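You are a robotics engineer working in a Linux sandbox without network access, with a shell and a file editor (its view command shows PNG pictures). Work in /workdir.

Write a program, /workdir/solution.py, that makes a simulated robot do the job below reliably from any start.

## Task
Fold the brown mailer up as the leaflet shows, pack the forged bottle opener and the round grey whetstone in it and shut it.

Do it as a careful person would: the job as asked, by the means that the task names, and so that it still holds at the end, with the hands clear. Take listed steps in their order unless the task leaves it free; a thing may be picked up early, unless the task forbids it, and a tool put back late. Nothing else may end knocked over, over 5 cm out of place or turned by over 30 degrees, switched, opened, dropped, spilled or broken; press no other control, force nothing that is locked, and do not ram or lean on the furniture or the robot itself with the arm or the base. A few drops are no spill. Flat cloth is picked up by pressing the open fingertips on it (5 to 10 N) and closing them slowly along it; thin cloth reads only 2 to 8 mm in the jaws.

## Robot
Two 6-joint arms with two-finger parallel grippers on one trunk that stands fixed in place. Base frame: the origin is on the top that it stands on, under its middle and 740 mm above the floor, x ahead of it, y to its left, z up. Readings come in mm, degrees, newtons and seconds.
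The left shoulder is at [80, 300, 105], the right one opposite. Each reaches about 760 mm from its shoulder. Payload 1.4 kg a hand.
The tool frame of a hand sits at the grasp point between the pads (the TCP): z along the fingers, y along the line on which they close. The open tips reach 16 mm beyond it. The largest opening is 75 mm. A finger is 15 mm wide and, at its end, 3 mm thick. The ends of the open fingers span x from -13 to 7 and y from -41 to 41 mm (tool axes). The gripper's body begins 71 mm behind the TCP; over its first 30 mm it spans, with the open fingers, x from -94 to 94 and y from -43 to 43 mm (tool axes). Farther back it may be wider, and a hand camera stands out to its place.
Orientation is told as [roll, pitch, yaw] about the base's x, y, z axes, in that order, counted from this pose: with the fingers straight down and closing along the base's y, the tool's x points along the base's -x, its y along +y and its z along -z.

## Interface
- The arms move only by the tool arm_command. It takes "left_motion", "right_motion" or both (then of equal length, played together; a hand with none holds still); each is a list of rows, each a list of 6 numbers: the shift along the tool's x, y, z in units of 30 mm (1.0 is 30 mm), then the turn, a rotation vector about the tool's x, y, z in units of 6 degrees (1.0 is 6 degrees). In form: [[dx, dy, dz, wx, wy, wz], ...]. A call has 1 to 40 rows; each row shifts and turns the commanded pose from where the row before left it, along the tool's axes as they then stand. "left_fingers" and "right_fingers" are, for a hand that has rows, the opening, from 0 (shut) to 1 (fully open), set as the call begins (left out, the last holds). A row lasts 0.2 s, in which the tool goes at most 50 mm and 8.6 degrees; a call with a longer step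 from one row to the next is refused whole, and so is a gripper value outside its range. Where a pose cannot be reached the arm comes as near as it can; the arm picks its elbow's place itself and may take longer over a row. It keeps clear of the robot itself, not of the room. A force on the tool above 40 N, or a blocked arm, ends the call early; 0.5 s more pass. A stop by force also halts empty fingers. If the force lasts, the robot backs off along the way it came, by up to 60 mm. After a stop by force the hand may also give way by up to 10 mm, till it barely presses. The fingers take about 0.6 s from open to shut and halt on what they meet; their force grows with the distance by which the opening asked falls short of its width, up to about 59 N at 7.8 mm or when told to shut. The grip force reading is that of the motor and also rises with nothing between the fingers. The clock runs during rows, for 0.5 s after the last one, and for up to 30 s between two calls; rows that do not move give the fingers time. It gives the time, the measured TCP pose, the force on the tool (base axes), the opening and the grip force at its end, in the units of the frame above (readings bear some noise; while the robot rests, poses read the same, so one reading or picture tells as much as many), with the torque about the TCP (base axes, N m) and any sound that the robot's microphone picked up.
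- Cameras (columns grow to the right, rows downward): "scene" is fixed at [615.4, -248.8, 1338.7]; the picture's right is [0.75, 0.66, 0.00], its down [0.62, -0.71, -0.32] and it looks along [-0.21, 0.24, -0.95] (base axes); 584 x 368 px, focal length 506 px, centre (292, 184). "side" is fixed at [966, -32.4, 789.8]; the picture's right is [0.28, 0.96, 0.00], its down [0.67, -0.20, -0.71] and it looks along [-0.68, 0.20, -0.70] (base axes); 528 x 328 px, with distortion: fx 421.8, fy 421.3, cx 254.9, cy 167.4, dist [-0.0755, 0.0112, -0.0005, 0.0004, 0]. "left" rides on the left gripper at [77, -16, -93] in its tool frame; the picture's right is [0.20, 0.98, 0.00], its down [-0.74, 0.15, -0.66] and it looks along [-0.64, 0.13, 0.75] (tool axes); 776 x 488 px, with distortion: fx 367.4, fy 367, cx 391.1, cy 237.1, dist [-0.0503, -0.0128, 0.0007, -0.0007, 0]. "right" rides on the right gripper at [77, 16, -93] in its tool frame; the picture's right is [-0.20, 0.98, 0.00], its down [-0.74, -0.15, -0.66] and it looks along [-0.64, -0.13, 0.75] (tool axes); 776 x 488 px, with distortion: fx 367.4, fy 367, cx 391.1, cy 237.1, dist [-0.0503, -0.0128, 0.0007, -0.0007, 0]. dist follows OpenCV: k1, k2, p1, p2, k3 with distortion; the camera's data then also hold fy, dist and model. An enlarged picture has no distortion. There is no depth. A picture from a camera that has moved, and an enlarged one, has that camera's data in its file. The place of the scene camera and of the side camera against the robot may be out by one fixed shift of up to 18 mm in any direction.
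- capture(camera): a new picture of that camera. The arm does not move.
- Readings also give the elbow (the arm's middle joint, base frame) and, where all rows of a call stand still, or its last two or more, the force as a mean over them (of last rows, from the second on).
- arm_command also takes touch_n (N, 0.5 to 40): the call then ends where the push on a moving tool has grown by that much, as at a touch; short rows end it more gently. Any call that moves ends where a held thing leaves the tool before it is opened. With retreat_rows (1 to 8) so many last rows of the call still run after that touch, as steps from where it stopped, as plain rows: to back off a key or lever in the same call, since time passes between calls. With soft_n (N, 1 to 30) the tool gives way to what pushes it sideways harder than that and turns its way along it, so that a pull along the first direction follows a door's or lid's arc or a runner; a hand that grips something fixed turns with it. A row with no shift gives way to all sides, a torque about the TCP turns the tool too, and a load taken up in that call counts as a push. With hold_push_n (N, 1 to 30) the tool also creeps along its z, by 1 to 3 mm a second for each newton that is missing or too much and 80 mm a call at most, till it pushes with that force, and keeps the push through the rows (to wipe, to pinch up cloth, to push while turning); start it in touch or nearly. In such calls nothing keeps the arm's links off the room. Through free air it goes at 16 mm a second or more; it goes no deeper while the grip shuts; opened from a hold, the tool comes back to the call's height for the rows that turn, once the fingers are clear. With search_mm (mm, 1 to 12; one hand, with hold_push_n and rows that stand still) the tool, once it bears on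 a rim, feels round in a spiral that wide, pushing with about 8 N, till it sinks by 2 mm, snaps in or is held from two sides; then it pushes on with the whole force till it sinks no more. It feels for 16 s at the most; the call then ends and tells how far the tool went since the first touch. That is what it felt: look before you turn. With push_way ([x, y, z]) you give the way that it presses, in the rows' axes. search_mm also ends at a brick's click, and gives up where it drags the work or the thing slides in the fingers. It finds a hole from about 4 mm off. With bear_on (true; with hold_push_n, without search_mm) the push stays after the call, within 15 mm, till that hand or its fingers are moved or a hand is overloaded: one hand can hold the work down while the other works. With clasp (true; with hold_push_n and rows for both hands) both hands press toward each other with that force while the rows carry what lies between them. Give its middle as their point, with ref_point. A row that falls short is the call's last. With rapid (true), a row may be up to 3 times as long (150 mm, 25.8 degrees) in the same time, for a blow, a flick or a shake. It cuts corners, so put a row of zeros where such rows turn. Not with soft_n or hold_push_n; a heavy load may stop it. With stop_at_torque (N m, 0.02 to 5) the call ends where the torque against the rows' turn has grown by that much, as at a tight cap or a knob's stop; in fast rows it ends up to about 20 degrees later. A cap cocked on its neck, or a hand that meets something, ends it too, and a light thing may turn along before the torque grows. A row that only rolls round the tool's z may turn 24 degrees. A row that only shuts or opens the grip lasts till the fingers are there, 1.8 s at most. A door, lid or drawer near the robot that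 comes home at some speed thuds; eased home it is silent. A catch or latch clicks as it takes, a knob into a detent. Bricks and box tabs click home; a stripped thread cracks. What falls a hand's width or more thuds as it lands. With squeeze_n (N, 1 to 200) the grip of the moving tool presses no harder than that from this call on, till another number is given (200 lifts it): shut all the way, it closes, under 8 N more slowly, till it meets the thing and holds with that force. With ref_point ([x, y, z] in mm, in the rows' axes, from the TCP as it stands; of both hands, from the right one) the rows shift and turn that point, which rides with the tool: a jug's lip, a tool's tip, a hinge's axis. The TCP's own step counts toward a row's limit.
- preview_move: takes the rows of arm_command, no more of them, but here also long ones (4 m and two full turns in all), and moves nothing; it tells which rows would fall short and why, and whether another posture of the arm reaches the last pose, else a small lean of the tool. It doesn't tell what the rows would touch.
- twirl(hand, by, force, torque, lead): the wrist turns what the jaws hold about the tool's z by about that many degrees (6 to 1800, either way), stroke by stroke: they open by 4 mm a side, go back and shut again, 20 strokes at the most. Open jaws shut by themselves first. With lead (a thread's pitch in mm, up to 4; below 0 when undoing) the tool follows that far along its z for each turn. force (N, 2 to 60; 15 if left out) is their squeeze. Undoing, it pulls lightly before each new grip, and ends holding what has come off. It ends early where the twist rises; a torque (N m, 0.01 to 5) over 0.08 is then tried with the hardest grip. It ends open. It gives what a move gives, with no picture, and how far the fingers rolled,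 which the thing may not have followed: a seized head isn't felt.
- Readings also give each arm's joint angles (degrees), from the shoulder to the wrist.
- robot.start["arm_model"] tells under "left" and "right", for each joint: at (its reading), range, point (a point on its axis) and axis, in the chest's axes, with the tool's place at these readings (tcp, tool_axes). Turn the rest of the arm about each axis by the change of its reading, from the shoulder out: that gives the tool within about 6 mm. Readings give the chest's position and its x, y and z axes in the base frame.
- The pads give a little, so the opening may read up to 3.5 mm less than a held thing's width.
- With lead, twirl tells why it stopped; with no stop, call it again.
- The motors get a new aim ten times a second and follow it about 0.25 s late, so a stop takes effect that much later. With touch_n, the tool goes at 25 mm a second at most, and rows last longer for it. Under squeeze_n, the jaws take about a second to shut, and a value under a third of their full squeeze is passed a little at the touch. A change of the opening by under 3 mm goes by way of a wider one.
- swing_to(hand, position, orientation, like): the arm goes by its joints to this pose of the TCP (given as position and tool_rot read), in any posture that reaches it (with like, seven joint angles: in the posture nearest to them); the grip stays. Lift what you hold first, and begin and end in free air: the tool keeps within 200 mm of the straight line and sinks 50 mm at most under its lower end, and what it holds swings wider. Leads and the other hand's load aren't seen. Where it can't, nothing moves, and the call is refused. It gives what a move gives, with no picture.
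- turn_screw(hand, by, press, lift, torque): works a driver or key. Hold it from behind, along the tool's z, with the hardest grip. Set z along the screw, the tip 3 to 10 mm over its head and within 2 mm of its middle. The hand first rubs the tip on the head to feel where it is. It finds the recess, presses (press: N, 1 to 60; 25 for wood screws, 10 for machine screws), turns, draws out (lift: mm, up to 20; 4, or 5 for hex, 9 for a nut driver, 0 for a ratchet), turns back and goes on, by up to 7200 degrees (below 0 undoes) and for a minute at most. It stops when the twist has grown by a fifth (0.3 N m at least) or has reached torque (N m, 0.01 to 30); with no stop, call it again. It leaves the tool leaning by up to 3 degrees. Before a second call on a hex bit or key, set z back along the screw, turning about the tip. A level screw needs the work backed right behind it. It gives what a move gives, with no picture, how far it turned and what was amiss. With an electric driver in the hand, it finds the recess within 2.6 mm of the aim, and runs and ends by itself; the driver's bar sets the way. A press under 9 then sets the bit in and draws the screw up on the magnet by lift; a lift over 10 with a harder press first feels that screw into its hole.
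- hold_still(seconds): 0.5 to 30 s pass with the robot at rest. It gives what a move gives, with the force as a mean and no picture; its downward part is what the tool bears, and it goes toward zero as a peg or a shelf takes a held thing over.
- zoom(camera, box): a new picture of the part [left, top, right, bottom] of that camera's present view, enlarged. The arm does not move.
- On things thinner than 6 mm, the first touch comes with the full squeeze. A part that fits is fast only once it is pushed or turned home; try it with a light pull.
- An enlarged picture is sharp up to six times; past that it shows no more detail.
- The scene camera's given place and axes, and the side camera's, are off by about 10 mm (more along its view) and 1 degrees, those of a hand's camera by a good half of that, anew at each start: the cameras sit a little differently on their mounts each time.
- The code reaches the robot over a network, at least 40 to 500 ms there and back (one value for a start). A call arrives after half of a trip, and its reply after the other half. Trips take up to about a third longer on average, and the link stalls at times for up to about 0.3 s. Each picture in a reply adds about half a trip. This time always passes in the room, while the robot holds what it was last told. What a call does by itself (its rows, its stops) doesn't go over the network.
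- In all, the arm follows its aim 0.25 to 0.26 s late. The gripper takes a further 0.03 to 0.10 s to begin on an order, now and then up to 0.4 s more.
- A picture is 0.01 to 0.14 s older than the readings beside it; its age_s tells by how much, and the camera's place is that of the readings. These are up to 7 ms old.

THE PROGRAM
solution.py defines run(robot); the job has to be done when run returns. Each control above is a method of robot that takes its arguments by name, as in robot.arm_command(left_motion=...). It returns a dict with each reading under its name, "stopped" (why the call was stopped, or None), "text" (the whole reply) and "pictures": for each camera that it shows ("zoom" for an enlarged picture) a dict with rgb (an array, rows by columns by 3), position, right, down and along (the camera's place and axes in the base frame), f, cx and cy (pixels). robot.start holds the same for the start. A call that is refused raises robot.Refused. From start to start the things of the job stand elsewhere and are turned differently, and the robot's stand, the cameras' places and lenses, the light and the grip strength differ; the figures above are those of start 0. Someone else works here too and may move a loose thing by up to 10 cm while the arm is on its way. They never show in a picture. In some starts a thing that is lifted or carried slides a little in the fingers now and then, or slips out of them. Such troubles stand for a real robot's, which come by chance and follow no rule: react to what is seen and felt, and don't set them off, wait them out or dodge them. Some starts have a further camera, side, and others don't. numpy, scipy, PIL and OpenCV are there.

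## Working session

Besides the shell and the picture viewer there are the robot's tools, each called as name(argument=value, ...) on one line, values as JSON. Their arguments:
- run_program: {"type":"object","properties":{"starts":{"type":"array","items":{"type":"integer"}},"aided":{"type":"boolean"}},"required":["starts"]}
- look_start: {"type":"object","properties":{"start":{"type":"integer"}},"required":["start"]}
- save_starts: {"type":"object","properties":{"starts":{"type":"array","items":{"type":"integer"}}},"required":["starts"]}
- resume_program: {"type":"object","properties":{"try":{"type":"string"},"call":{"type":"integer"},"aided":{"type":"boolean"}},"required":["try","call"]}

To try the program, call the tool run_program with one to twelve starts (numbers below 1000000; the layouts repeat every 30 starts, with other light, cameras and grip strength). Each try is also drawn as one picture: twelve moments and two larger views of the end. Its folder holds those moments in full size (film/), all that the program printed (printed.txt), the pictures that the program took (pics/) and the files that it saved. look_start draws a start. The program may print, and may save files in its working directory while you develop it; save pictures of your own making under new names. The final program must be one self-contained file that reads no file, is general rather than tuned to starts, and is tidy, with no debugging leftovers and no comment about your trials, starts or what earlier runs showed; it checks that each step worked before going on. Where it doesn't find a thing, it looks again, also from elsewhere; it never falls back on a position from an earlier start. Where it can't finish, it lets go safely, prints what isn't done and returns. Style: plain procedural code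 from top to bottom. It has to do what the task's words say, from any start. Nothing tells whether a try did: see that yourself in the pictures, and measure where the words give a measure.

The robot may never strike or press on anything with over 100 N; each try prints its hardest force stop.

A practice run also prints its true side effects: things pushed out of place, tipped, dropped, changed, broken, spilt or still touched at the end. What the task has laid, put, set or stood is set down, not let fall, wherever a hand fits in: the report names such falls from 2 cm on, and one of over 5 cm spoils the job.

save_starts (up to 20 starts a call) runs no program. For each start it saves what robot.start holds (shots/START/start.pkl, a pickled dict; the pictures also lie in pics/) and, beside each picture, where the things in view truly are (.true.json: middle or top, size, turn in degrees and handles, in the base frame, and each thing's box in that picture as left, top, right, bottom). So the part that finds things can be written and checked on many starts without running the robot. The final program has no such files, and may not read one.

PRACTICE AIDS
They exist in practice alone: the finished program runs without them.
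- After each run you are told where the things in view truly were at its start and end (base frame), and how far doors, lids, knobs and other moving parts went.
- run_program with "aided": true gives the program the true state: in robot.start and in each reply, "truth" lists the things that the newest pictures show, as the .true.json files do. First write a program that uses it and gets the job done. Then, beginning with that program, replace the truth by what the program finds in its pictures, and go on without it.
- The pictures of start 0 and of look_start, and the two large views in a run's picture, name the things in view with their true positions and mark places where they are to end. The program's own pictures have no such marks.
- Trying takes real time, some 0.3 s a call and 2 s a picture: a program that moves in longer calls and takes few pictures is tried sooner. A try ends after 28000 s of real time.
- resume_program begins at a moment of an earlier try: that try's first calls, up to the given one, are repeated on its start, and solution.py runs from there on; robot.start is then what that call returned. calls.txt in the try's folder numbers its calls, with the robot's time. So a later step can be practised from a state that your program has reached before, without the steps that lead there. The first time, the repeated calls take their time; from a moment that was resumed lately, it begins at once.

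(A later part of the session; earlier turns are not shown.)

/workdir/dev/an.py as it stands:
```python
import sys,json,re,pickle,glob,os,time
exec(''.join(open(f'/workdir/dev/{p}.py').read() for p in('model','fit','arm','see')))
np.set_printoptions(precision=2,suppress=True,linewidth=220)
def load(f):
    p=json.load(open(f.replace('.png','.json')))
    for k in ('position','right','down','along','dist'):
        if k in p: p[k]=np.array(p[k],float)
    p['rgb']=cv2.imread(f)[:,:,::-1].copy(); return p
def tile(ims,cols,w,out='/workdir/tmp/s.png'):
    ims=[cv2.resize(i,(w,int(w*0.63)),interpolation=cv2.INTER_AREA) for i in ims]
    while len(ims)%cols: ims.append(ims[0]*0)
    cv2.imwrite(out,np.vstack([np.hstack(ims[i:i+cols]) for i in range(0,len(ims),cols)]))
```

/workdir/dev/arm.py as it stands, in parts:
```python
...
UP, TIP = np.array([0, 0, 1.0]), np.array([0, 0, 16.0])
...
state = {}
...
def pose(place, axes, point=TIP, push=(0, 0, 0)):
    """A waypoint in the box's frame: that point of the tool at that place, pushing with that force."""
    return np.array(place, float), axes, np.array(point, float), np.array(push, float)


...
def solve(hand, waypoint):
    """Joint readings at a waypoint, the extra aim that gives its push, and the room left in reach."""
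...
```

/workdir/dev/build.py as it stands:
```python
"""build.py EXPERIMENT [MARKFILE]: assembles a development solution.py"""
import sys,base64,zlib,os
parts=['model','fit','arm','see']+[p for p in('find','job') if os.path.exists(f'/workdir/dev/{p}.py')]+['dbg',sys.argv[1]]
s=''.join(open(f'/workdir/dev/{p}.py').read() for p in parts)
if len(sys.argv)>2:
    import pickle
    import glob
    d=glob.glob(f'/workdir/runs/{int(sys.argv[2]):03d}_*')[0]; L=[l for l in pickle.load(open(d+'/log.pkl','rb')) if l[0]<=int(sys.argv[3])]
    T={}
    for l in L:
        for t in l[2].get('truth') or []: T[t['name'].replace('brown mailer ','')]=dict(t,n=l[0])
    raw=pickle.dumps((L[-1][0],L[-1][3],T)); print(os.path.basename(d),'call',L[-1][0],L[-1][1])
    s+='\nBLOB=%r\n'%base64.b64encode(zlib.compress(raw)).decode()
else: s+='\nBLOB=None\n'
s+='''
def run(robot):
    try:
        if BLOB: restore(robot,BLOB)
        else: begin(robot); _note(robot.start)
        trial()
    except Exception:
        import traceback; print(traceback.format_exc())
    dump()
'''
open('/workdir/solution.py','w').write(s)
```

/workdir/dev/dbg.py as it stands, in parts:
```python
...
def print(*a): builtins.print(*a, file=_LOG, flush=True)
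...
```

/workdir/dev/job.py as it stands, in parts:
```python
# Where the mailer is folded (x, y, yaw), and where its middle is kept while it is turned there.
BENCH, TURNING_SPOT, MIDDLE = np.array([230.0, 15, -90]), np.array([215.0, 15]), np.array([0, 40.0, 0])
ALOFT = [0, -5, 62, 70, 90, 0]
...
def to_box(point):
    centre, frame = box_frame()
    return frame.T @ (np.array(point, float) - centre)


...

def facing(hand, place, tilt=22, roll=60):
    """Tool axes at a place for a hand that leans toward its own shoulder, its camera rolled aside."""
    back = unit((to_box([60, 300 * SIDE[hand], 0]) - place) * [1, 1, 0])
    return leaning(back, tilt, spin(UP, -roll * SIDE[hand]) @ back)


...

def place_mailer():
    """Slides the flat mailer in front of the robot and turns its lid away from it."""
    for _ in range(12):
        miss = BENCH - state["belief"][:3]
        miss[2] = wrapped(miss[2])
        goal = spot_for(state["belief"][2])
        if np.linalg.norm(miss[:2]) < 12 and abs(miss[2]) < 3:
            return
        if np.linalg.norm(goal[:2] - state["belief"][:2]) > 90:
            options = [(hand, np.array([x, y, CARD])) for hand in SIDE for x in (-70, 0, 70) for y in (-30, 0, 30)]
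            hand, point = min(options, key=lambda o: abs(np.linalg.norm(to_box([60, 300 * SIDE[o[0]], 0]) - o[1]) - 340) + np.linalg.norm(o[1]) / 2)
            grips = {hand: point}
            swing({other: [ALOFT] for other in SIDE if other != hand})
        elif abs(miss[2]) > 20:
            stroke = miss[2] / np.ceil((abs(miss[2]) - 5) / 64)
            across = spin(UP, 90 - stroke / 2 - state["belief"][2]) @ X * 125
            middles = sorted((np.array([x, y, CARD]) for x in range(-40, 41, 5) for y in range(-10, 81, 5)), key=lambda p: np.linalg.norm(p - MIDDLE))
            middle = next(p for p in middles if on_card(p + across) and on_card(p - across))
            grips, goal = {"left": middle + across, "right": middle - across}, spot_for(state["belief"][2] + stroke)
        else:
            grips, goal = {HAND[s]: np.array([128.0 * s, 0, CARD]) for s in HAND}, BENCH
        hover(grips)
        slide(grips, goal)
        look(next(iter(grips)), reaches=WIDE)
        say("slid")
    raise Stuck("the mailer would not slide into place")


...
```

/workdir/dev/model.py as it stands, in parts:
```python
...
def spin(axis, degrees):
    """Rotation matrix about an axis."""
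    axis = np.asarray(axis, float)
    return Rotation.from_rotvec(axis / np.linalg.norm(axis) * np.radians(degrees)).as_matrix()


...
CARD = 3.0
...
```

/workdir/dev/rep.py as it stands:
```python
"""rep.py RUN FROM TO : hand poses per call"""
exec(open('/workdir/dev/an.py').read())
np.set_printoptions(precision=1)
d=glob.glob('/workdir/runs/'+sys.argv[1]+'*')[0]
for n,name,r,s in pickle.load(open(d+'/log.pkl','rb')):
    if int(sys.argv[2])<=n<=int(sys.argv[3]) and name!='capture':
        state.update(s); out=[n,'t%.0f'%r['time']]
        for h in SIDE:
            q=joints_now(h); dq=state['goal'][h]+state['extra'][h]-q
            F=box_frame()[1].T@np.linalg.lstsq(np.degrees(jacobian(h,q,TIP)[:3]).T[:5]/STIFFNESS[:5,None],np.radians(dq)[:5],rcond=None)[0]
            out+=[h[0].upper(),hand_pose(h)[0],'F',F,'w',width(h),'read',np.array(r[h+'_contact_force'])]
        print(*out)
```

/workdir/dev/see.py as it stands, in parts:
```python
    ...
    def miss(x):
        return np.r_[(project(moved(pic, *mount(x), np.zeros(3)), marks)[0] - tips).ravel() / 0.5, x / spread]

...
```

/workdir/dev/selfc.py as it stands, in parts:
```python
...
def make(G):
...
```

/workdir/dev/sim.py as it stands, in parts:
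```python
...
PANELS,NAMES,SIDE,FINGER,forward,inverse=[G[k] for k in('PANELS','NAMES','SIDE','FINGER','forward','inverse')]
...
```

```bash
cd /workdir; python3 - <<'E'
s=open('dev/job.py').read()
s=s.replace("np.array([215.0, 15])","np.array([228.0, 10])").replace("np.array([230.0, 15, -90])","np.array([230.0, 10, -90])")
s=s.replace("def facing(hand, place, tilt=22, roll=60)","def facing(hand, place, tilt=18, roll=60)")
s=s.replace("if np.linalg.norm(goal[:2] - state[\"belief\"][:2]) > 90:","if np.linalg.norm(goal[:2] - state[\"belief\"][:2]) > (30 if abs(miss[2]) > 20 else 60):")
s=s.replace("np.array([128.0 * s, 0, CARD])","np.array([128.0 * s, 35, CARD])")
s=s.replace('''            hand, point = min(options, key=lambda o: abs(np.linalg.norm(to_box([60, 300 * SIDE[o[0]], 0]) - o[1]) - 340) + np.linalg.norm(o[1]) / 2)''',
'''            hand, point = min(options, key=lambda o: abs(np.linalg.norm(to_box([60, 300 * SIDE[o[0]], 0]) - o[1]) - 340) + np.linalg.norm(o[1] - MIDDLE) / 2)''')
s=s.replace("for x in (-70, 0, 70) for y in (-30, 0, 30)]","for x in (-60, 0, 60) for y in (-20, 40, 90)]")
open('dev/job.py','w').write(s)
E
python3 dev/build.py e11; for a in "181 28 66" "375 115 79" "217 -16 111" "133 -148 7" "193 226 93"; do python3 dev/sim.py $a | grep -v risen; done
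```

```text
   SIM SELF 9 right railA/right post
   SIM SELF -15 right railA/right post
   SIM SELF 5 right railA/right post
slid #11 t19 | box [262  -2  66] 1 0 
slid #20 t34 | box [244 -29  19] 1 0 
   SIM SELF -4 right wmotor/left wmotor
slid #28 t46 | box [212 -27 -28] 1 0 
   SIM SELF -7 right railA/left railA
slid #36 t59 | box [191   5 -83] 1 0 
   SIM SELF 6 right wmotor/left wmotor
   SIM SELF 15 right wmotor/left wmotor
slid #44 t68 | box [227   9 -89] 1 0 
MARK placed 44
 sim 68 s, real 9 s
slid #11 t21 | box [275   5  78] 1 0 
   SIM SELF 15 left fingA/left plate
slid #20 t37 | box [250 -26  28] 1 0 
   SIM SELF -4 right wmotor/left wmotor
slid #28 t50 | box [215 -29 -23] 1 0 
   SIM SELF -4 right wmotor/left wmotor
   SIM SELF 14 right wmotor/left wmotor
slid #36 t63 | box [191   5 -83] 1 0 
   SIM SELF 7 right wmotor/left wmotor
   SIM SELF 15 right wmotor/left wmotor
slid #44 t72 | box [227   9 -89] 1 0 
MARK placed 44
 sim 72 s, real 10 s
slid #11 t19 | box [264  20 110] 1 0 
slid #20 t34 | box [245  48 158] 1 0 
   SIM SELF -2 right wmotor/left wmotor
slid #28 t46 | box [ 212   48 -152] 1 0 
   SIM SELF -5 right wmotor/left wmotor
   SIM SELF -0 left fingA/left plate
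   SIM SELF 5 left fingA/left plate
slid #36 t58 | box [190  15 -95] 1 0 
   SIM SELF 2 right wmotor/left wmotor
   SIM SELF 12 right wmotor/left fore
slid #44 t68 | box [227  10 -90] 1 0 
MARK placed 44
 sim 68 s, real 9 s
   SIM SELF 13 left railA/left post
   SIM SELF 13 left railA/left post
   SIM SELF -1 left railA/left post
   SIM SELF -28 left railA/left post
   SIM SELF -19 left railA/left post
slid #11 t20 | box [226 -35   4] 1 0 
slid #20 t36 | box [206 -24 -36] 1 0 
   SIM SELF -1 right wmotor/left wmotor
slid #28 t48 | box [190   5 -84] 1 0 
   SIM SELF 10 right wmotor/left wmotor
   SIM SELF 14 right wmotor/left wmotor
slid #36 t57 | box [227  10 -89] 1 0 
MARK placed 36
 sim 57 s, real 7 s
   SIM SELF 14 right fore/right pole
   SIM SELF -9 right railA/right post
slid #11 t22 | box [258  27  99] 1 0 
   SIM SELF 12 right wmotor/left wmotor
slid #20 t37 | box [251  45 149] 1 0 
   SIM SELF -5 right wmotor/left wmotor
slid #28 t49 | box [ 215   50 -157] 1 0 
   SIM SELF -5 right railA/left railA
   SIM SELF 5 left fingA/left plate
   SIM SELF 12 left fingA/left plate
slid #36 t62 | box [191  15 -96] 1 0 
   SIM SELF 0 right wmotor/left wmotor
   SIM SELF 13 right wmotor/left fore
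slid #44 t72 | box [228  10 -90] 1 0 
MARK placed 44
 sim 72 s, real 10 s
```

```bash
cd /workdir; cat > tmp/o1.py <<'E'
import sys; sys.path.insert(0,'/workdir/dev')
exec(open('/workdir/dev/clear.py').read()); import selfc,itertools; M=selfc.make(globals())
state['belief'][:]=0; out=[]
for r,tilt,(rl,rr) in itertools.product((125,135,145),(10,16,22),((60,60),(-60,-60),(60,-60),(-60,60),(90,90),(-90,-90),(90,-90),(-90,90),(-40,-40))):
    m=[]
    for a in (58,74,90,106,122):
      for z in (-10,48):
        u=spin(UP,a)@X*r; c=np.array([238,3,z]); 
        m.append(M(*[solve(h,pose(c+SIDE[h]*u,facing(h,c+SIDE[h]*u,tilt,ro)))[0] for h,ro in(('left',rl),('right',rr))]))
    out.append((min(m),r,tilt,rl,rr))
for o in sorted(out)[::-1][:14]: print('%.0f'%o[0][0],o[0][1],o[1:])
E
python3 tmp/o1.py
```

```text
79 left fingB/left plate (125, 10, -60, -60)
71 left fingB/left plate (135, 10, -60, -60)
71 left fingB/left plate (125, 16, -60, -60)
63 left fingB/left plate (135, 16, -60, -60)
63 left fingB/left plate (145, 10, -60, -60)
62 left cam/left plate (125, 22, -60, -60)
58 left fingB/left plate (125, 10, -90, -90)
58 left cam/left plate (125, 10, -40, -40)
56 left fingB/left plate (145, 16, -60, -60)
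53 left cam/left plate (135, 22, -60, -60)
50 left fingB/left plate (135, 10, -90, -90)
50 left cam/left plate (135, 10, -40, -40)
50 left fingB/left plate (125, 16, -90, -90)
46 left cam/left plate (125, 16, -40, -40)
```

```bash
cd /workdir; python3 - <<'E'
s=open('dev/job.py').read()
s=s.replace("np.array([228.0, 10])","np.array([236.0, 4])").replace("np.array([230.0, 10, -90])","np.array([230.0, 4, -90])")
s=s.replace("def facing(hand, place, tilt=18, roll=60)","def facing(hand, place, tilt=12, roll=60)").replace("spin(UP, -roll * SIDE[hand]) @ back","spin(UP, roll * SIDE[hand]) @ back")
s=s.replace('''            hand, point = min(options, key=lambda o: abs(np.linalg.norm(to_box([60, 300 * SIDE[o[0]], 0]) - o[1]) - 340) + np.linalg.norm(o[1] - MIDDLE) / 2)''',
'''            hand, point = max(options, key=lambda option: elbow_room(*option) - np.linalg.norm(option[1] - MIDDLE) / 4)''')
s=s.replace("for x in (-60, 0, 60) for y in (-20, 40, 90)]","for x in (-75, 0, 75) for y in (-85, -20, 40, 90, 160)]")
s=s.replace('''def place_mailer():''','''def elbow_room(hand, point):
    """How freely a hand works at a point: neither too near the robot nor too far from it."""
    reach = np.linalg.norm(to_box([60, 300 * SIDE[hand], 0]) - point)
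    return min(reach - 200, 520 - reach, np.linalg.norm(to_box([10, 0, 0]) - point) - 160, 60)


def place_mailer():''')
open('dev/job.py','w').write(s)
E
python3 dev/build.py e11; for a in "181 28 66" "375 115 79" "217 -16 111" "133 -148 7" "193 226 93" "461 159 38"; do python3 dev/sim.py $a | grep -v risen; done
```

```text
slid #11 t18 | box [263  -6  60] 1 0 
slid #20 t32 | box [243 -39  14] 1 0 
slid #28 t44 | box [211 -34 -31] 1 0 
slid #36 t56 | box [192  -4 -86] 1 0 
slid #44 t65 | box [225   2 -90] 1 0 
MARK placed 44
 sim 65 s, real 7 s
slid #11 t19 | box [278   0  78] 1 0 
slid #20 t33 | box [251 -38  25] 1 0 
slid #28 t45 | box [213 -36 -25] 1 0 
slid #36 t58 | box [192  -4 -86] 1 0 
slid #44 t67 | box [225   2 -90] 1 0 
MARK placed 44
 sim 67 s, real 9 s
slid #11 t18 | box [271  14 111] 1 0 
slid #20 t32 | box [246  46 160] 1 0 
slid #28 t44 | box [ 212   43 -151] 1 0 
slid #36 t56 | box [192  12 -93] 1 0 
slid #44 t65 | box [225   5 -89] 1 0 
MARK placed 44
 sim 65 s, real 9 s
slid #11 t20 | box [242 -49  13] 1 0 
slid #20 t34 | box [210 -34 -32] 1 0 
slid #28 t46 | box [192  -4 -86] 1 0 
slid #36 t55 | box [225   2 -90] 1 0 
MARK placed 36
 sim 55 s, real 7 s
slid #11 t21 | box [269  17  95] 1 0 
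slid #20 t36 | box [252  44 150] 1 0 
slid #28 t48 | box [ 214   44 -156] 1 0 
slid #36 t60 | box [191  11 -92] 1 0 
slid #44 t69 | box [225   4 -89] 1 0 
MARK placed 44
 sim 70 s, real 9 s
slid #11 t20 | box [263 -23  36] 1 0 
slid #20 t34 | box [216 -38 -20] 1 0 
slid #28 t45 | box [202 -24 -51] 1 0 
slid #36 t55 | box [194  -1 -86] 1 0 
slid #44 t64 | box [225   3 -90] 1 0 
MARK placed 44
 sim 64 s, real 8 s
```

```bash
cd /workdir; python3 dev/build.py e12
```

```text
(no output)
```

run_program(starts=[28,26], aided=true)

```text
start 28: the program ran to its end; ended at 147 s after 102 calls; force stops 0; side effects: none; picture: runs/027_start28/film.png
truly, at the start (base frame, mm): brown mailer middle [217.0, -16.0, 2.0], turned 111.0 degrees; forged bottle opener middle [267.0, -305.0, 9.0], turned 65.0 degrees; brown mailer inside top [214.0, -17.0, 3.0], turned 111.0 degrees; round grey whetstone middle [241.0, 286.0, 9.0], turned -154.0 degrees; brown mailer left inner wall middle [288.0, -195.0, 2.0], turned to 0.0 degrees (shut 90.0, open 0.0); brown mailer left wall top middle [276.0, -165.0, 2.0], turned to 0.0 degrees (shut 90.0, open 0.0); brown mailer left outer wall middle [264.0, -135.0, 2.0], turned to -0.0 degrees (shut 90.0, open 0.0); brown mailer left front ear middle [336.0, -96.0, 2.0], turned to -0.0 degrees (shut 90.0, open 0.0); brown mailer right front ear middle [249.0, 123.0, 2.0], turned to -0.0 degrees (shut 90.0, open 0.0); brown mailer left back ear middle [186.0, -155.0, 2.0], turned to 0.0 degrees (shut 90.0, open 0.0); brown mailer right inner wall middle [147.0, 164.0, 2.0], turned to 0.0 degrees (shut 90.0, open 0.0); brown mailer right wall top middle [159.0, 134.0, 2.0], turned to 0.0 degrees (shut 90.0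, open 0.0); brown mailer right outer wall middle [171.0, 103.0, 2.0], turned to -0.0 degrees (shut 90.0, open 0.0); brown mailer front wall middle [294.0, 14.0, 2.0], turned to -0.0 degrees (shut 90.0, open 0.0); brown mailer left lid wing middle [106.0, -176.0, 2.0], turned to 0.0 degrees (shut 90.0, open 0.0); brown mailer back wall middle [141.0, -46.0, 2.0], turned to -0.0 degrees (shut 90.0, open 0.0)
truly, at the end (base frame, mm): brown mailer middle [221.0, -2.0, 2.0], turned -95.0 degrees; forged bottle opener middle [267.0, -305.0, 9.0], turned 65.0 degrees; brown mailer inside top [225.0, -2.0, 3.0], turned -95.0 degrees; round grey whetstone middle [241.0, 286.0, 9.0], turned -154.0 degrees; brown mailer right outer wall middle [210.0, -130.0, 2.0], turned to -0.0 degrees (shut 90.0, open 0.0); brown mailer left outer wall middle [231.0, 125.0, 2.0], turned to -0.0 degrees (shut 90.0, open 0.0); brown mailer left wall top middle [234.0, 158.0, 2.0], turned to 0.3 degrees (shut 90.0, open 0.0); brown mailer right wall top middle [207.0, -163.0, 2.0], turned to 0.4 degrees (shut 90.0, open 0.0); brown mailer right back ear middle [291.0, -126.0, 2.0], turned to 0.1 degrees (shut 90.0, open 0.0); brown mailer left back ear middle [310.0, 109.0, 2.0], turned to 0.3 degrees (shut 90.0, open 0.0); brown mailer left inner wall middle [236.0, 190.0, 2.0], turned to -0.0 degrees (shut 90.0, open 0.0); brown mailer right inner wall middle [205.0, -195.0, 2.0], turned to 0.0 degrees (shut 90.0, open 0.0); brown mailer right front ear middle [131.0, -113.0, 2.0], turned to 0.1 degrees (shut 90.0, open 0.0); brown mailer left front ear middle [150.0, 122.0, 2.0], turned to 0.3 degrees (shut 90.0, open 0.0); brown mailer left lid wing middle [392.0, 93.0, 2.0], turned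 to 0.3 degrees (shut 90.0, open 0.0); brown mailer right lid wing middle [374.0, -124.0, 2.0], turned to 0.3 degrees (shut 90.0, open 0.0)
truly, parts that move: brown mailer left inner wall turns from 90 (shut) to 0 (open) degrees: 0 at the start, 0 to 0 on the way, -0 at the end; brown mailer left wall top turns from 90 (shut) to 0 (open) degrees: 0 at the start, 0 to 0.3 on the way, 0.3 at the end; brown mailer left outer wall turns from 90 (shut) to 0 (open) degrees: -0 at the start, -0.3 to 0.1 on the way, -0 at the end; brown mailer left front ear turns from 90 (shut) to 0 (open) degrees: -0 at the start, -0 to 0.3 on the way, 0.3 at the end; brown mailer right front ear turns from 90 (shut) to 0 (open) degrees: -0 at the start, -0 to 0.1 on the way, 0.1 at the end; brown mailer left back ear turns from 90 (shut) to 0 (open) degrees: 0 at the start, 0 to 0.3 on the way, 0.3 at the end; brown mailer right inner wall turns from 90 (shut) to 0 (open) degrees: 0 at the start, 0 to 0 on the way, 0 at the end; brown mailer right wall top turns from 90 (shut) to 0 (open) degrees: 0 at the start, 0 to 0.4 on the way, 0.4 at the end

start 26: the program ran to its end; ended at 120 s after 102 calls; force stops 0; side effects: none; picture: runs/027_start26/film.png
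truly, at the start (base frame, mm): brown mailer middle [181.0, 28.0, 2.0], turned 66.0 degrees; forged bottle opener middle [218.0, -428.0, 9.0], turned -115.0 degrees; brown mailer inside top [177.0, 30.0, 3.0], turned 66.0 degrees; round grey whetstone middle [204.0, 360.0, 9.0], turned 132.0 degrees; brown mailer right inner wall middle [260.0, 204.0, 2.0], turned to 0.0 degrees (shut 90.0, open 0.0); brown mailer right wall top middle [247.0, 175.0, 2.0], turned to 0.0 degrees (shut 90.0, open 0.0); brown mailer right front ear middle [302.0, 103.0, 2.0], turned to -0.0 degrees (shut 90.0, open 0.0); brown mailer right outer wall middle [233.0, 145.0, 2.0], turned to -0.0 degrees (shut 90.0, open 0.0); brown mailer right back ear middle [155.0, 169.0, 2.0], turned to 0.0 degrees (shut 90.0, open 0.0); brown mailer front wall middle [255.0, -5.0, 2.0], turned to -0.0 degrees (shut 90.0, open 0.0); brown mailer right lid wing middle [77.0, 194.0, 2.0], turned to 0.0 degrees (shut 90.0, open 0.0); brown mailer left front ear middle [206.0, -112.0, 2.0], turned to -0.0 degrees (shut 90.0, open 0.0); brown mailer left inner wall middle [101.0, -148.0, 2.0], turned to 0.0 degrees (shut 90.0, open 0.0); brown mailer back wall middle [106.0, 62.0, 2.0], turned to -0.0 degrees (shut 90.0, open 0.0); brown mailer left wall top middle [115.0, -118.0, 2.0], turned to 0.0 degrees (shut 90.0, open 0.0); brown mailer left outer wall middle [128.0, -89.0, 2.0], turned to -0.0 degrees (shut 90.0, open 0.0)
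truly, at the end (base frame, mm): brown mailer middle [213.0, -45.0, 2.0], turned -48.0 degrees; forged bottle opener middle [218.0, -428.0, 9.0], turned -115.0 degrees; brown mailer inside top [216.0, -43.0, 3.0], turned -48.0 degrees; round grey whetstone middle [204.0, 360.0, 9.0], turned 132.0 degrees; brown mailer left lid wing middle [262.0, 144.0, 2.0], turned to 0.0 degrees (shut 90.0, open 0.0); brown mailer right outer wall middle [298.0, -141.0, 2.0], turned to 0.0 degrees (shut 90.0, open 0.0); brown mailer left back ear middle [194.0, 96.0, 2.0], turned to 0.5 degrees (shut 90.0, open 0.0); brown mailer right front ear middle [231.0, -187.0, 2.0], turned to 0.2 degrees (shut 90.0, open 0.0); brown mailer right wall top middle [320.0, -165.0, 2.0], turned to -0.0 degrees (shut 90.0, open 0.0); brown mailer right back ear middle [351.0, -80.0, 2.0], turned to 0.3 degrees (shut 90.0, open 0.0); brown mailer right inner wall middle [341.0, -189.0, 2.0], turned to -0.0 degrees (shut 90.0, open 0.0); brown mailer front wall middle [152.0, -100.0, 2.0], turned to 0.2 degrees (shut 90.0, open 0.0); brown mailer left outer wall middle [127.0, 50.0, 2.0], turned to 0.0 degrees (shut 90.0, open 0.0); brown mailer left wall top middle [106.0, 75.0, 2.0], turned to -0.0 degrees (shut 90.0, open 0.0); brown mailer back wall middle [274.0, 9.0, 2.0], turned to 0.0 degrees (shut 90.0, open 0.0); brown mailer lid middle [334.0, 63.0, 2.0], turned to 0.0 degrees (shut 90.0, open 0.0)
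truly, parts that move: brown mailer right inner wall turns from 90 (shut) to 0 (open) degrees: 0 at the start, 0 to 0 on the way, -0 at the end; brown mailer right wall top turns from 90 (shut) to 0 (open) degrees: 0 at the start, 0 to 0 on the way, -0 at the end; brown mailer right front ear turns from 90 (shut) to 0 (open) degrees: -0 at the start, -0 to 0.2 on the way, 0.2 at the end; brown mailer right outer wall turns from 90 (shut) to 0 (open) degrees: -0 at the start, -0.4 to -0 on the way, 0 at the end; brown mailer right back ear turns from 90 (shut) to 0 (open) degrees: 0 at the start, 0 to 0.3 on the way, 0.3 at the end; brown mailer front wall turns from 90 (shut) to 0 (open) degrees: -0 at the start, -0 to 0.2 on the way, 0.2 at the end; brown mailer right lid wing turns from 90 (shut) to 0 (open) degrees: 0 at the start, 0 to 0.3 on the way, 0.3 at the end; brown mailer left front ear turns from 90 (shut) to 0 (open) degrees: -0 at the start, -0 to 0.3 on the way, 0.3 at the end
```

```bash
cd /workdir; for d in runs/027*; do echo $d; cut -c1-230 $d/log.txt | grep -v '^  *[~^]'; done
```

```text
runs/027_start26
   look left 6 good 262 0.87 chg [ 0.2 -1.5  1.6  4.   0.8 -4.3] box [181.5  28.4  65.7] dq [ 0.1  0.3  0.4 -0.1  1.6  1.1] 
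   look left 12 good 220 0.82 chg [ -0.    0.1   2.1   3.6 -12.4   1.2] box [234.    6.3  64.1] dq [-0.1  0.2  0.3 -0.   1.6  1.3] 
slid #12 t17 | box [231   4  64] 2.0 0 
   look left 15 good 281 0.78 chg [ 0.3 -0.2  0.   2.2  0.4 -1.5] box [232.9   6.9  64. ] dq [-0.3  0.2  0.7  0.1  1.6  1.1] 
   look left 20 good 271 0.79 chg [-0.   0.  -0.5  1.3 -4.8 -0. ] box [243.7   1.5  64.5] dq [-0.3  0.2  0.6  0.1  1.6  1. ] 
slid #20 t26 | box [242  -1  64] 2.0 0 
   look left 23 good 284 0.78 chg [ 0.1  0.  -0.   0.3  0.3 -0. ] box [243.6   1.4  64.6] dq [-0.3  0.2  0.7  0.1  1.6  1. ] 
   look left 28 good 272 0.78 chg [ 0.1 -0.  -0.3  1.2 -3.1 -0. ] box [248.6  -0.4  64.8] dq [-0.4  0.2  0.7  0.1  1.6  1. ] 
slid #28 t35 | box [247  -3  65] 2.0 0 
   look left 30 good 333 0.91 chg [-0.5  0.2 -0.4 -1.2 -0.6  0.6] box [248.6  -0.2  64.8] dq [-0.2 -0.1  0.7 -0.2  1.5  0.8] 
   look right 32 good 271 0.88 chg [ 1.5  2.1 -1.  -3.6 -4.  -2.5] box [244.9  -1.8  64.1] dq [-0.8  0.9 -0.5  2.1 -0.   0.8] 
   look left 38 good 327 0.82 chg [-0.2  0.2 -7.3 10.2 -6.3  1.2] box [246.5 -25.   31.4] dq [ 0.5 -0.5  0.8  0.1  1.2  0.5] 
slid #38 t48 | box [253 -28  32] 2.0 0 
   look left 40 good 358 0.84 chg [ 0.3 -0.3  0.2  0.7  3.  -0.7] box [247.2 -26.4  31.8] dq [ 0.7 -0.7  1.   0.3  1.6  1.1] 
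   look right 41 good 257 0.76 chg [ 0.2 -0.1  0.  -2.   3.2 -0.8] box [249.  -27.8  32. ] dq [-0.7  0.8 -0.2  1.9 -0.2  0.6] 
   look left 46 FAILED
slid #46 t59 | box [242 -37   1] 2.0 0 
   look left 48 FAILED
   look right 49 FAILED
   look left 54 FAILED
slid #54 t69 | box [230 -45 -18] 2.0 0 
   look left 56 FAILED
   look right 57 FAILED
   look left 62 FAILED
slid #62 t79 | box [207 -43 -49] 2.0 0 
   look right 64 FAILED
   look left 65 FAILED
   look right 70 FAILED
slid #70 t88 | box [210 -44 -48] 2.0 0 
   look right 72 FAILED
   look left 73 FAILED
   look right 78 FAILED
slid #78 t96 | box [212 -45 -48] 2.0 0 
   look right 80 FAILED
   look left 81 FAILED
   look right 86 FAILED
slid #86 t104 | box [213 -45 -48] 2.0 0 
   look right 88 FAILED
   look left 89 FAILED
   look right 94 FAILED
slid #94 t113 | box [213 -45 -48] 2.0 0 
   look right 96 FAILED
   look left 97 FAILED
   look right 102 FAILED
slid #102 t120 | box [213 -45 -48] 2.0 0 
Traceback (most recent call last):
  File "solution.py", line 850, in run
    trial()
  File "solution.py", line 839, in trial
    rise(); place_mailer(); mark('placed')
  File "solution.py", line 729, in place_mailer
    raise Stuck("the mailer would not slide into place")
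<run_path>.Stuck: the mailer would not slide into place

runs/027_start28
   look left 6 good 287 0.76 chg [-0.7 -2.2  0.4  3.3 -3.9 -5.3] box [215.8 -14.3 111.2] dq [-0.1  1.  -0.4  1.3  1.4  0.2] 
   look left 12 good 304 0.81 chg [  0.2   0.   -1.3   3.4 -10.    0.8] box [254.8   7.3 112.6] dq [-0.2  1.  -0.5  1.4  1.3  0.3] 
slid #12 t18 | box [257   5 113] 2.0 0 
   look left 14 good 299 0.91 chg [ 0.4  0.3 -0.3 -1.3  2.2  1.1] box [254.8   7.9 112.2] dq [-0.   0.9 -0.6  1.5  0.8 -0.2] 
   look right 16 good 354 0.80 chg [ 1.2  1.4 -1.5 -1.5  3.  -4.9] box [255.2   7.1 112.4] dq [0.3 0.9 0.3 0.4 1.  1.3] 
   look left 22 good 504 0.89 chg [-0.1  0.2  8.  13.5 20.1 -1.7] box [253.1  40.5 147. ] dq [ 0.1  0.7 -0.2  1.2  1.   0.1] 
slid #22 t35 | box [257  36 148] 2.0 0 
   look left 24 good 221 0.77 chg [ 0.1  0.2 -0.3  0.4 -0.6  0.9] box [253.2  40.6 146.8] dq [-0.1  0.5 -0.2  1.2  0.9 -0.4] 
   look right 25 good 363 0.84 chg [ 0.2  0.1 -0.5  3.5  0.6  0.5] box [254.6  41.  147.1] dq [1.  1.2 0.  0.4 1.2 2.2] 
   look left 30 good 253 0.61 chg [ 0.1 -1.2 14.1 35.4  9.9 -1.1] box [ 228.2   48.4 -178. ] dq [-0.4  0.8 -0.2  1.3  0.2 -0.3] 
slid #30 t49 | box [ 243   42 -179] 2.0 0 
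   look left 32 good 284 0.80 chg [-0.3  0.9  1.4 11.8 -4.8  1. ] box [ 236.4   52.4 -180. ] dq [-1.  -0.1  0.3  1.6  0.7 -1.6] 
   look right 33 good 438 0.81 chg [ 0.   0.2 -0.3  6.4 -4.3  0.4] box [ 239.7   50.7 -179.6] dq [ 2.1  1.6 -0.3  0.3  1.5  3.5] 
   look left 38 good 341 0.86 chg [ 0.2 -0.2 10.2 31.4 -7.1 -1.1] box [ 219.5   44.2 -154.2] dq [-1.2  0.4  0.1  1.2  0.5 -1.4] 
slid #38 t62 | box [ 224   35 -154] 2.0 0 
   look left 40 good 254 0.83 chg [ 0.1  0.2  0.1  1.2 -1.3  0.7] box [ 219.9   45.1 -154.3] dq [-1.3  0.   0.3  1.3  0.5 -1.5] 
   look right 41 good 515 0.92 chg [ 0.1 -0.2 -0.2 -0.5 -0.3 -0.3] box [ 219.6   44.5 -154.3] dq [ 2.2  1.9 -0.5  0.3  1.5  3.7] 
   look left 46 good 500 0.84 chg [ 0.2  0.3  5.5 12.  -9.8 -0.5] box [ 193.2   12.9 -102.9] dq [-1.2  0.1  0.4  1.2  0.8 -1.4] 
slid #46 t75 | box [ 197    6 -102] 2.0 0 
   look right 48 good 381 0.91 chg [ 0.1  0.4 -0.   3.3 -0.5  0.9] box [ 195.1   15.4 -102.2] dq [ 1.8  2.  -0.7  0.2  1.3  2.8] 
   look left 49 good 325 0.82 chg [ 0.1 -0.2 -0.1  1.3  1.1 -0. ] box [ 195.    15.1 -102.1] dq [-1.4 -0.2  0.5  1.2  0.8 -1. ] 
   look right 54 good 347 0.91 chg [-0.1  0.8  1.2  0.1  6.8  2.2] box [214.5   7.4 -96.3] dq [ 1.6  1.7 -0.9  0.2  0.9  2.6] 
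slid #54 t86 | box [215  -2 -96] 2.0 0 
   look right 56 good 390 0.92 chg [-0.3  0.   0.2  0.9  0.1 -0.8] box [214.1   7.5 -96.4] dq [ 1.5  1.7 -0.7  0.3  0.8  2.5] 
   look left 57 good 318 0.80 chg [-0.1 -0.3  0.2 -1.1  1.8 -0.3] box [213.6   6.9 -96.3] dq [-1.5 -0.1  0.5  1.1  0.8 -0.8] 
   look right 62 good 356 0.93 chg [-0.   0.3  0.1 -0.4  2.8  0.6] box [215.8   6.6 -95.6] dq [ 1.3  1.6 -0.8  0.3  0.7  2.2] 
slid #62 t96 | box [217  -2 -96] 2.0 0 
   look right 64 good 391 0.92 chg [-0.1 -0.   0.1  0.5 -0.3 -0.6] box [215.7   6.6 -95.6] dq [ 1.3  1.6 -0.7  0.3  0.7  2.2] 
   look left 65 good 314 0.78 chg [-0.  -0.   0.  -0.7 -0.2 -0.2] box [215.9   6.3 -95.6] dq [-1.5 -0.1  0.5  1.1  0.8 -0.8] 
   look right 70 good 354 0.92 chg [ 0.   0.2  0.4 -0.1  2.7  0.6] box [216.3   6.1 -95.4] dq [ 1.2  1.5 -0.7  0.3  0.6  2.1] 
slid #70 t106 | box [218  -2 -96] 2.0 0 
   look right 72 good 394 0.92 chg [-0.1 -0.1  0.   0.5 -0.  -0.5] box [216.2   6.1 -95.5] dq [ 1.2  1.5 -0.6  0.3  0.6  2.1] 
   look left 73 good 324 0.80 chg [ 0.  -0.1 -0.  -0.  -0.1  0.1] box [216.4   6.  -95.5] dq [-1.5 -0.1  0.5  1.   0.7 -0.8] 
   look right 78 good 353 0.91 chg [0.  0.1 0.3 0.1 2.1 0.5] box [216.7   5.8 -95.3] dq [ 1.1  1.5 -0.7  0.3  0.6  2.1] 
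slid #78 t117 | box [218  -2 -95] 2.0 0 
   look right 80 good 394 0.92 chg [-0.1 -0.1  0.2  0.8 -0.7 -0.9] box [216.7   5.8 -95.4] dq [ 1.1  1.5 -0.5  0.3  0.6  2. ] 
   look left 81 good 334 0.83 chg [ 0.1 -0.1 -0.1  0.   0.1  0.5] box [216.9   5.7 -95.4] dq [-1.5 -0.2  0.5  1.   0.7 -0.8] 
   look right 86 good 352 0.91 chg [ 0.1  0.2  0.2 -1.2  2.8  1. ] box [217.5   4.9 -95. ] dq [ 1.   1.4 -0.6  0.3  0.6  2. ] 
slid #86 t127 | box [219  -3 -95] 2.0 0 
   look right 88 good 396 0.94 chg [-0.1 -0.1  0.1  0.4 -0.  -0.7] box [217.3   4.8 -95.1] dq [ 1.   1.4 -0.5  0.3  0.6  2. ] 
   look left 89 good 336 0.83 chg [-0.1 -0.   0.1  0.1 -0.  -0.5] box [217.2   4.9 -95.1] dq [-1.4 -0.1  0.5  1.   0.7 -0.7] 
   look right 94 good 364 0.94 chg [ 0.1  0.1  0.4 -0.1  2.3  0.6] box [217.4   4.7 -95.1] dq [ 1.   1.3 -0.5  0.3  0.6  2. ] 
slid #94 t137 | box [219  -3 -95] 2.0 0 
   look right 96 good 397 0.93 chg [-0.1 -0.1 -0.   0.5 -0.2 -0.5] box [217.3   4.7 -95.1] dq [ 1.   1.3 -0.4  0.4  0.6  2. ] 
   look left 97 good 335 0.83 chg [ 0.1 -0.1 -0.1  0.5 -0.   0.3] box [217.4   4.9 -95.1] dq [-1.4 -0.1  0.5  1.   0.7 -0.7] 
   look right 102 good 359 0.93 chg [0.  0.1 0.5 0.4 2.8 0.6] box [219.    5.3 -94.7] dq [ 1.   1.3 -0.5  0.4  0.6  2. ] 
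slid #102 t147 | box [221  -2 -95] 2.0 0 
Traceback (most recent call last):
  File "solution.py", line 850, in run
    trial()
  File "solution.py", line 839, in trial
    rise(); place_mailer(); mark('placed')
  File "solution.py", line 729, in place_mailer
    raise Stuck("the mailer would not slide into place")
<run_path>.Stuck: the mailer would not slide into place
```

```bash
cd /workdir; python3 dev/rep.py 027_start28 6 12; python3 dev/rep.py 027_start28 16 30; python3 dev/rep.py 027_start28 56 62; python3 - <<'E'
import pickle
for n,name,r,s in pickle.load(open('/workdir/runs/027_start28/log.pkl','rb')):
    if n<32:
        T={t['name']:t for t in r.get('truth') or []}
        if 'brown mailer' in T: print(n,name,T['brown mailer']['centre'],T['brown mailer']['yaw'],r.get('left_position'),r.get('right_position'))
E
```

```text
7 t11 L [  4.8 -23.1  41. ] F [ 0.1 -0.1  0.9] w 0.1 read [ 1.4 -1.3  0.1] R [-336.5  -75.1  362.2] F [ 0.2 -0.1  0. ] w 75.0 read [-0.5 -0.8 -0.4]
8 t13 L [  2.  -18.6  12.7] F [ 0.2 -0.1  1.2] w 0.1 read [ 0.8 -1.1  0. ] R [-336.4  -75.1  362.2] F [ 0.2 -0.1  0. ] w 75.0 read [-0.7 -1.1 -0.1]
9 t14 L [  2.4 -19.    1.8] F [-0.7 -0.1 -8.3] w 0.1 read [ 0.   0.5 11.8] R [-336.7  -75.3  362. ] F [0.2 0.  0.1] w 75.0 read [-1.2 -0.4 -0.8]
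10 t16 L [ 12.4 -72.7   0.5] F [ 0.3 -4.3 -7.5] w 0.1 read [-4.6 -0.6  7.4] R [-336.5  -75.4  362. ] F [0.2 0.  0.1] w 75.0 read [-1.4 -0.2 -0.8]
11 t18 L [ 12.2 -69.9  39.2] F [ 0.6 -0.6  0.9] w 0.1 read [ 0.2 -0.3 -1.8] R [-336.4  -75.4  362. ] F [0.2 0.  0.1] w 75.0 read [-0.3  0.2 -0.9]
17 t26 L [ 76.8 -51.7  49.1] F [-0.   0.2 -0.1] w 0.1 read [ 1.6 -0.9 -0.4] R [-91.7 137.4  42.7] F [ 0.3 -0.1 -0. ] w 0.0 read [0.7 0.2 0.7]
18 t27 L [ 79.7 -55.   12.9] F [0.2 0.1 1.1] w 0.1 read [-0.9  0.   1. ] R [-87.9 134.9  13.9] F [-0.3 -0.2  0.8] w 0.0 read [0.7 1.7 0.8]
19 t29 L [ 80.  -52.3   2.2] F [-0.8 -0.  -8.7] w 0.1 read [ 0.8  1.3 11. ] R [-88.4 135.2   2. ] F [ 0.9 -0.2 -8.6] w 0.0 read [ 1.  -0.3 11. ]
20 t33 L [120.1  16.    3.9] F [ 0.2  3.  -8.5] w 0.1 read [4.6 1.  8.5] R [-125.6   39.8   -1.7] F [  0.6  -5.7 -10.1] w 0.0 read [-6.2 -2.9 10.8]
21 t35 L [121.4  12.8  44.5] F [-0.4  0.5 -1.1] w 0.1 read [ 0.4  0.3 -1.4] R [-125.2   40.9   39. ] F [-0.4 -0.1 -0.5] w 0.0 read [-0.4  1.  -1. ]
23 t38 L [  5.7 -86.5  45.4] F [ 0.4 -0.4  1.4] w 0.1 read [-1.2  0.6 -1.3] R [ -5.1 166.1  49.3] F [ 0.3 -0.3 -1.3] w 0.0 read [0.8 1.4 0.6]
26 t40 L [  6.3 -85.6  13.9] F [-0.1  0.   0.4] w 0.1 read [ 0.2 -0.1  1.7] R [ -3.8 165.7  15.5] F [ 0.1 -0.4 -0.7] w 0.0 read [-1.3 -0.8  0.5]
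27 t42 L [  6.8 -84.8   1.6] F [-0.5  0.3 -8.1] w 0.1 read [-0.2  1.4 10.8] R [ -4.5 166.5   2. ] F [ 0.2 -0.6 -8.5] w 0.0 read [ 0.7  0.2 12.3]
28 t47 L [ 94.  -24.8   4.8] F [  1.8   4.8 -10.5] w 0.1 read [2.5 2.5 7.7] R [-98.7 128.   -2.2] F [ -2.8  -5.1 -10.1] w 0.0 read [-6.9 -3.4 11.3]
29 t49 L [ 94.1 -27.4  44. ] F [0.3 0.1 0.4] w 0.1 read [-0.1  0.  -1.3] R [-98.2 128.   38.8] F [-0.4  0.2 -0.7] w 0.0 read [-0.4  0.5 -1.4]
58 t91 L [-128.4   34.6   12.9] F [-0.6 -0.   1.6] w 0.1 read [0.6 0.1 1. ] R [126.9  33.5  13.9] F [0.5 0.2 1.2] w 0.0 read [ 0.5 -0.3  0.9]
59 t92 L [-129.9   33.7    1.8] F [ 0.7  0.3 -8.5] w 0.1 read [ 1.2  1.3 10.6] R [130.7  35.1   1.8] F [-0.7  0.1 -8.7] w 0.0 read [ 0.3  0.4 10.7]
60 t94 L [-131.7   36.1    2. ] F [-0.3  2.4 -8.7] w 0.1 read [-3.4 -1.6  8.4] R [131.5  41.1   0. ] F [-0.4  5.1 -9.1] w 0.0 read [-5.9 -1.5  9.9]
61 t96 L [-131.7   37.7   41. ] F [-0.3 -0.4  1. ] w 0.1 read [-1.1  0.3 -1.3] R [130.5  38.1  41.1] F [ 0.3  0.4 -0.5] w 0.0 read [-0.7  0.3 -0.2]
1 arm_command [217.0, -16.0, 2.0] 111.0 [384.3, 295.4, 332.8] [384.9, -295.9, 331.8]
2 arm_command [217.0, -16.0, 2.0] 111.0 [392.6, 302.5, 371.6] [392.2, -303.4, 371.9]
3 arm_command [217.0, -16.0, 2.0] 111.0 [392.6, 302.6, 371.8] [394.5, -301.2, 371.8]
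4 arm_command [217.0, -16.0, 2.0] 111.0 [233.3, -6.0, 63.5] [394.5, -301.0, 371.8]
5 capture [217.0, -16.0, 2.0] 111.0 None None
6 capture [217.0, -16.0, 2.0] 111.0 None None
7 arm_command [217.0, -16.0, 2.0] 111.0 [232.9, -5.1, 61.7] [394.6, -300.9, 371.8]
8 arm_command [217.0, -16.0, 2.0] 111.0 [229.8, -8.8, 33.6] [394.6, -300.8, 371.8]
9 arm_command [217.0, -16.0, 2.0] 111.0 [230.3, -8.4, 22.7] [394.9, -301.1, 371.6]
10 arm_command [256.0, 5.0, 2.0] 113.0 [278.0, 20.3, 21.5] [394.9, -300.8, 371.6]
11 arm_command [257.0, 5.0, 2.0] 113.0 [275.3, 19.4, 60.2] [394.9, -300.8, 371.6]
12 capture [257.0, 5.0, 2.0] 113.0 None None
13 arm_command [257.0, 5.0, 2.0] 113.0 [273.8, 97.2, 66.6] [163.2, -126.8, 67.1]
14 capture [257.0, 5.0, 2.0] 113.0 None None
15 capture [257.0, 5.0, 2.0] 113.0 None None
16 capture [257.0, 5.0, 2.0] 113.0 None None
17 arm_command [257.0, 5.0, 2.0] 113.0 [272.4, 96.7, 67.3] [162.9, -128.8, 63.0]
18 arm_command [257.0, 5.0, 2.0] 113.0 [274.7, 100.3, 31.2] [164.2, -124.6, 34.3]
19 arm_command [257.0, 5.0, 2.0] 113.0 [272.1, 99.5, 20.5] [164.1, -124.8, 22.2]
20 arm_command [257.0, 36.0, 2.0] 148.0 [193.0, 111.2, 21.0] [268.7, -122.4, 19.8]
21 arm_command [257.0, 36.0, 2.0] 148.0 [195.3, 113.7, 61.4] [267.0, -123.1, 60.6]
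22 capture [257.0, 36.0, 2.0] 148.0 None None
23 arm_command [257.0, 36.0, 2.0] 148.0 [295.5, 113.7, 64.7] [166.6, -102.3, 70.1]
24 capture [257.0, 36.0, 2.0] 148.0 None None
25 capture [257.0, 36.0, 2.0] 148.0 None None
26 arm_command [257.0, 36.0, 2.0] 148.0 [294.5, 112.5, 32.3] [169.3, -101.9, 36.1]
27 arm_command [257.0, 36.0, 2.0] 148.0 [293.8, 112.0, 20.1] [169.7, -102.7, 22.6]
28 arm_command [244.0, 42.0, 2.0] -179.0 [186.2, 109.9, 22.3] [271.4, -121.6, 19.8]
29 arm_command [243.0, 42.0, 2.0] -179.0 [187.3, 112.3, 61.6] [270.3, -122.0, 60.7]
30 capture [243.0, 42.0, 2.0] -179.0 None None
31 arm_command [243.0, 42.0, 2.0] -179.0 [276.0, 122.5, 66.9] [183.9, -110.7, 70.7]
```

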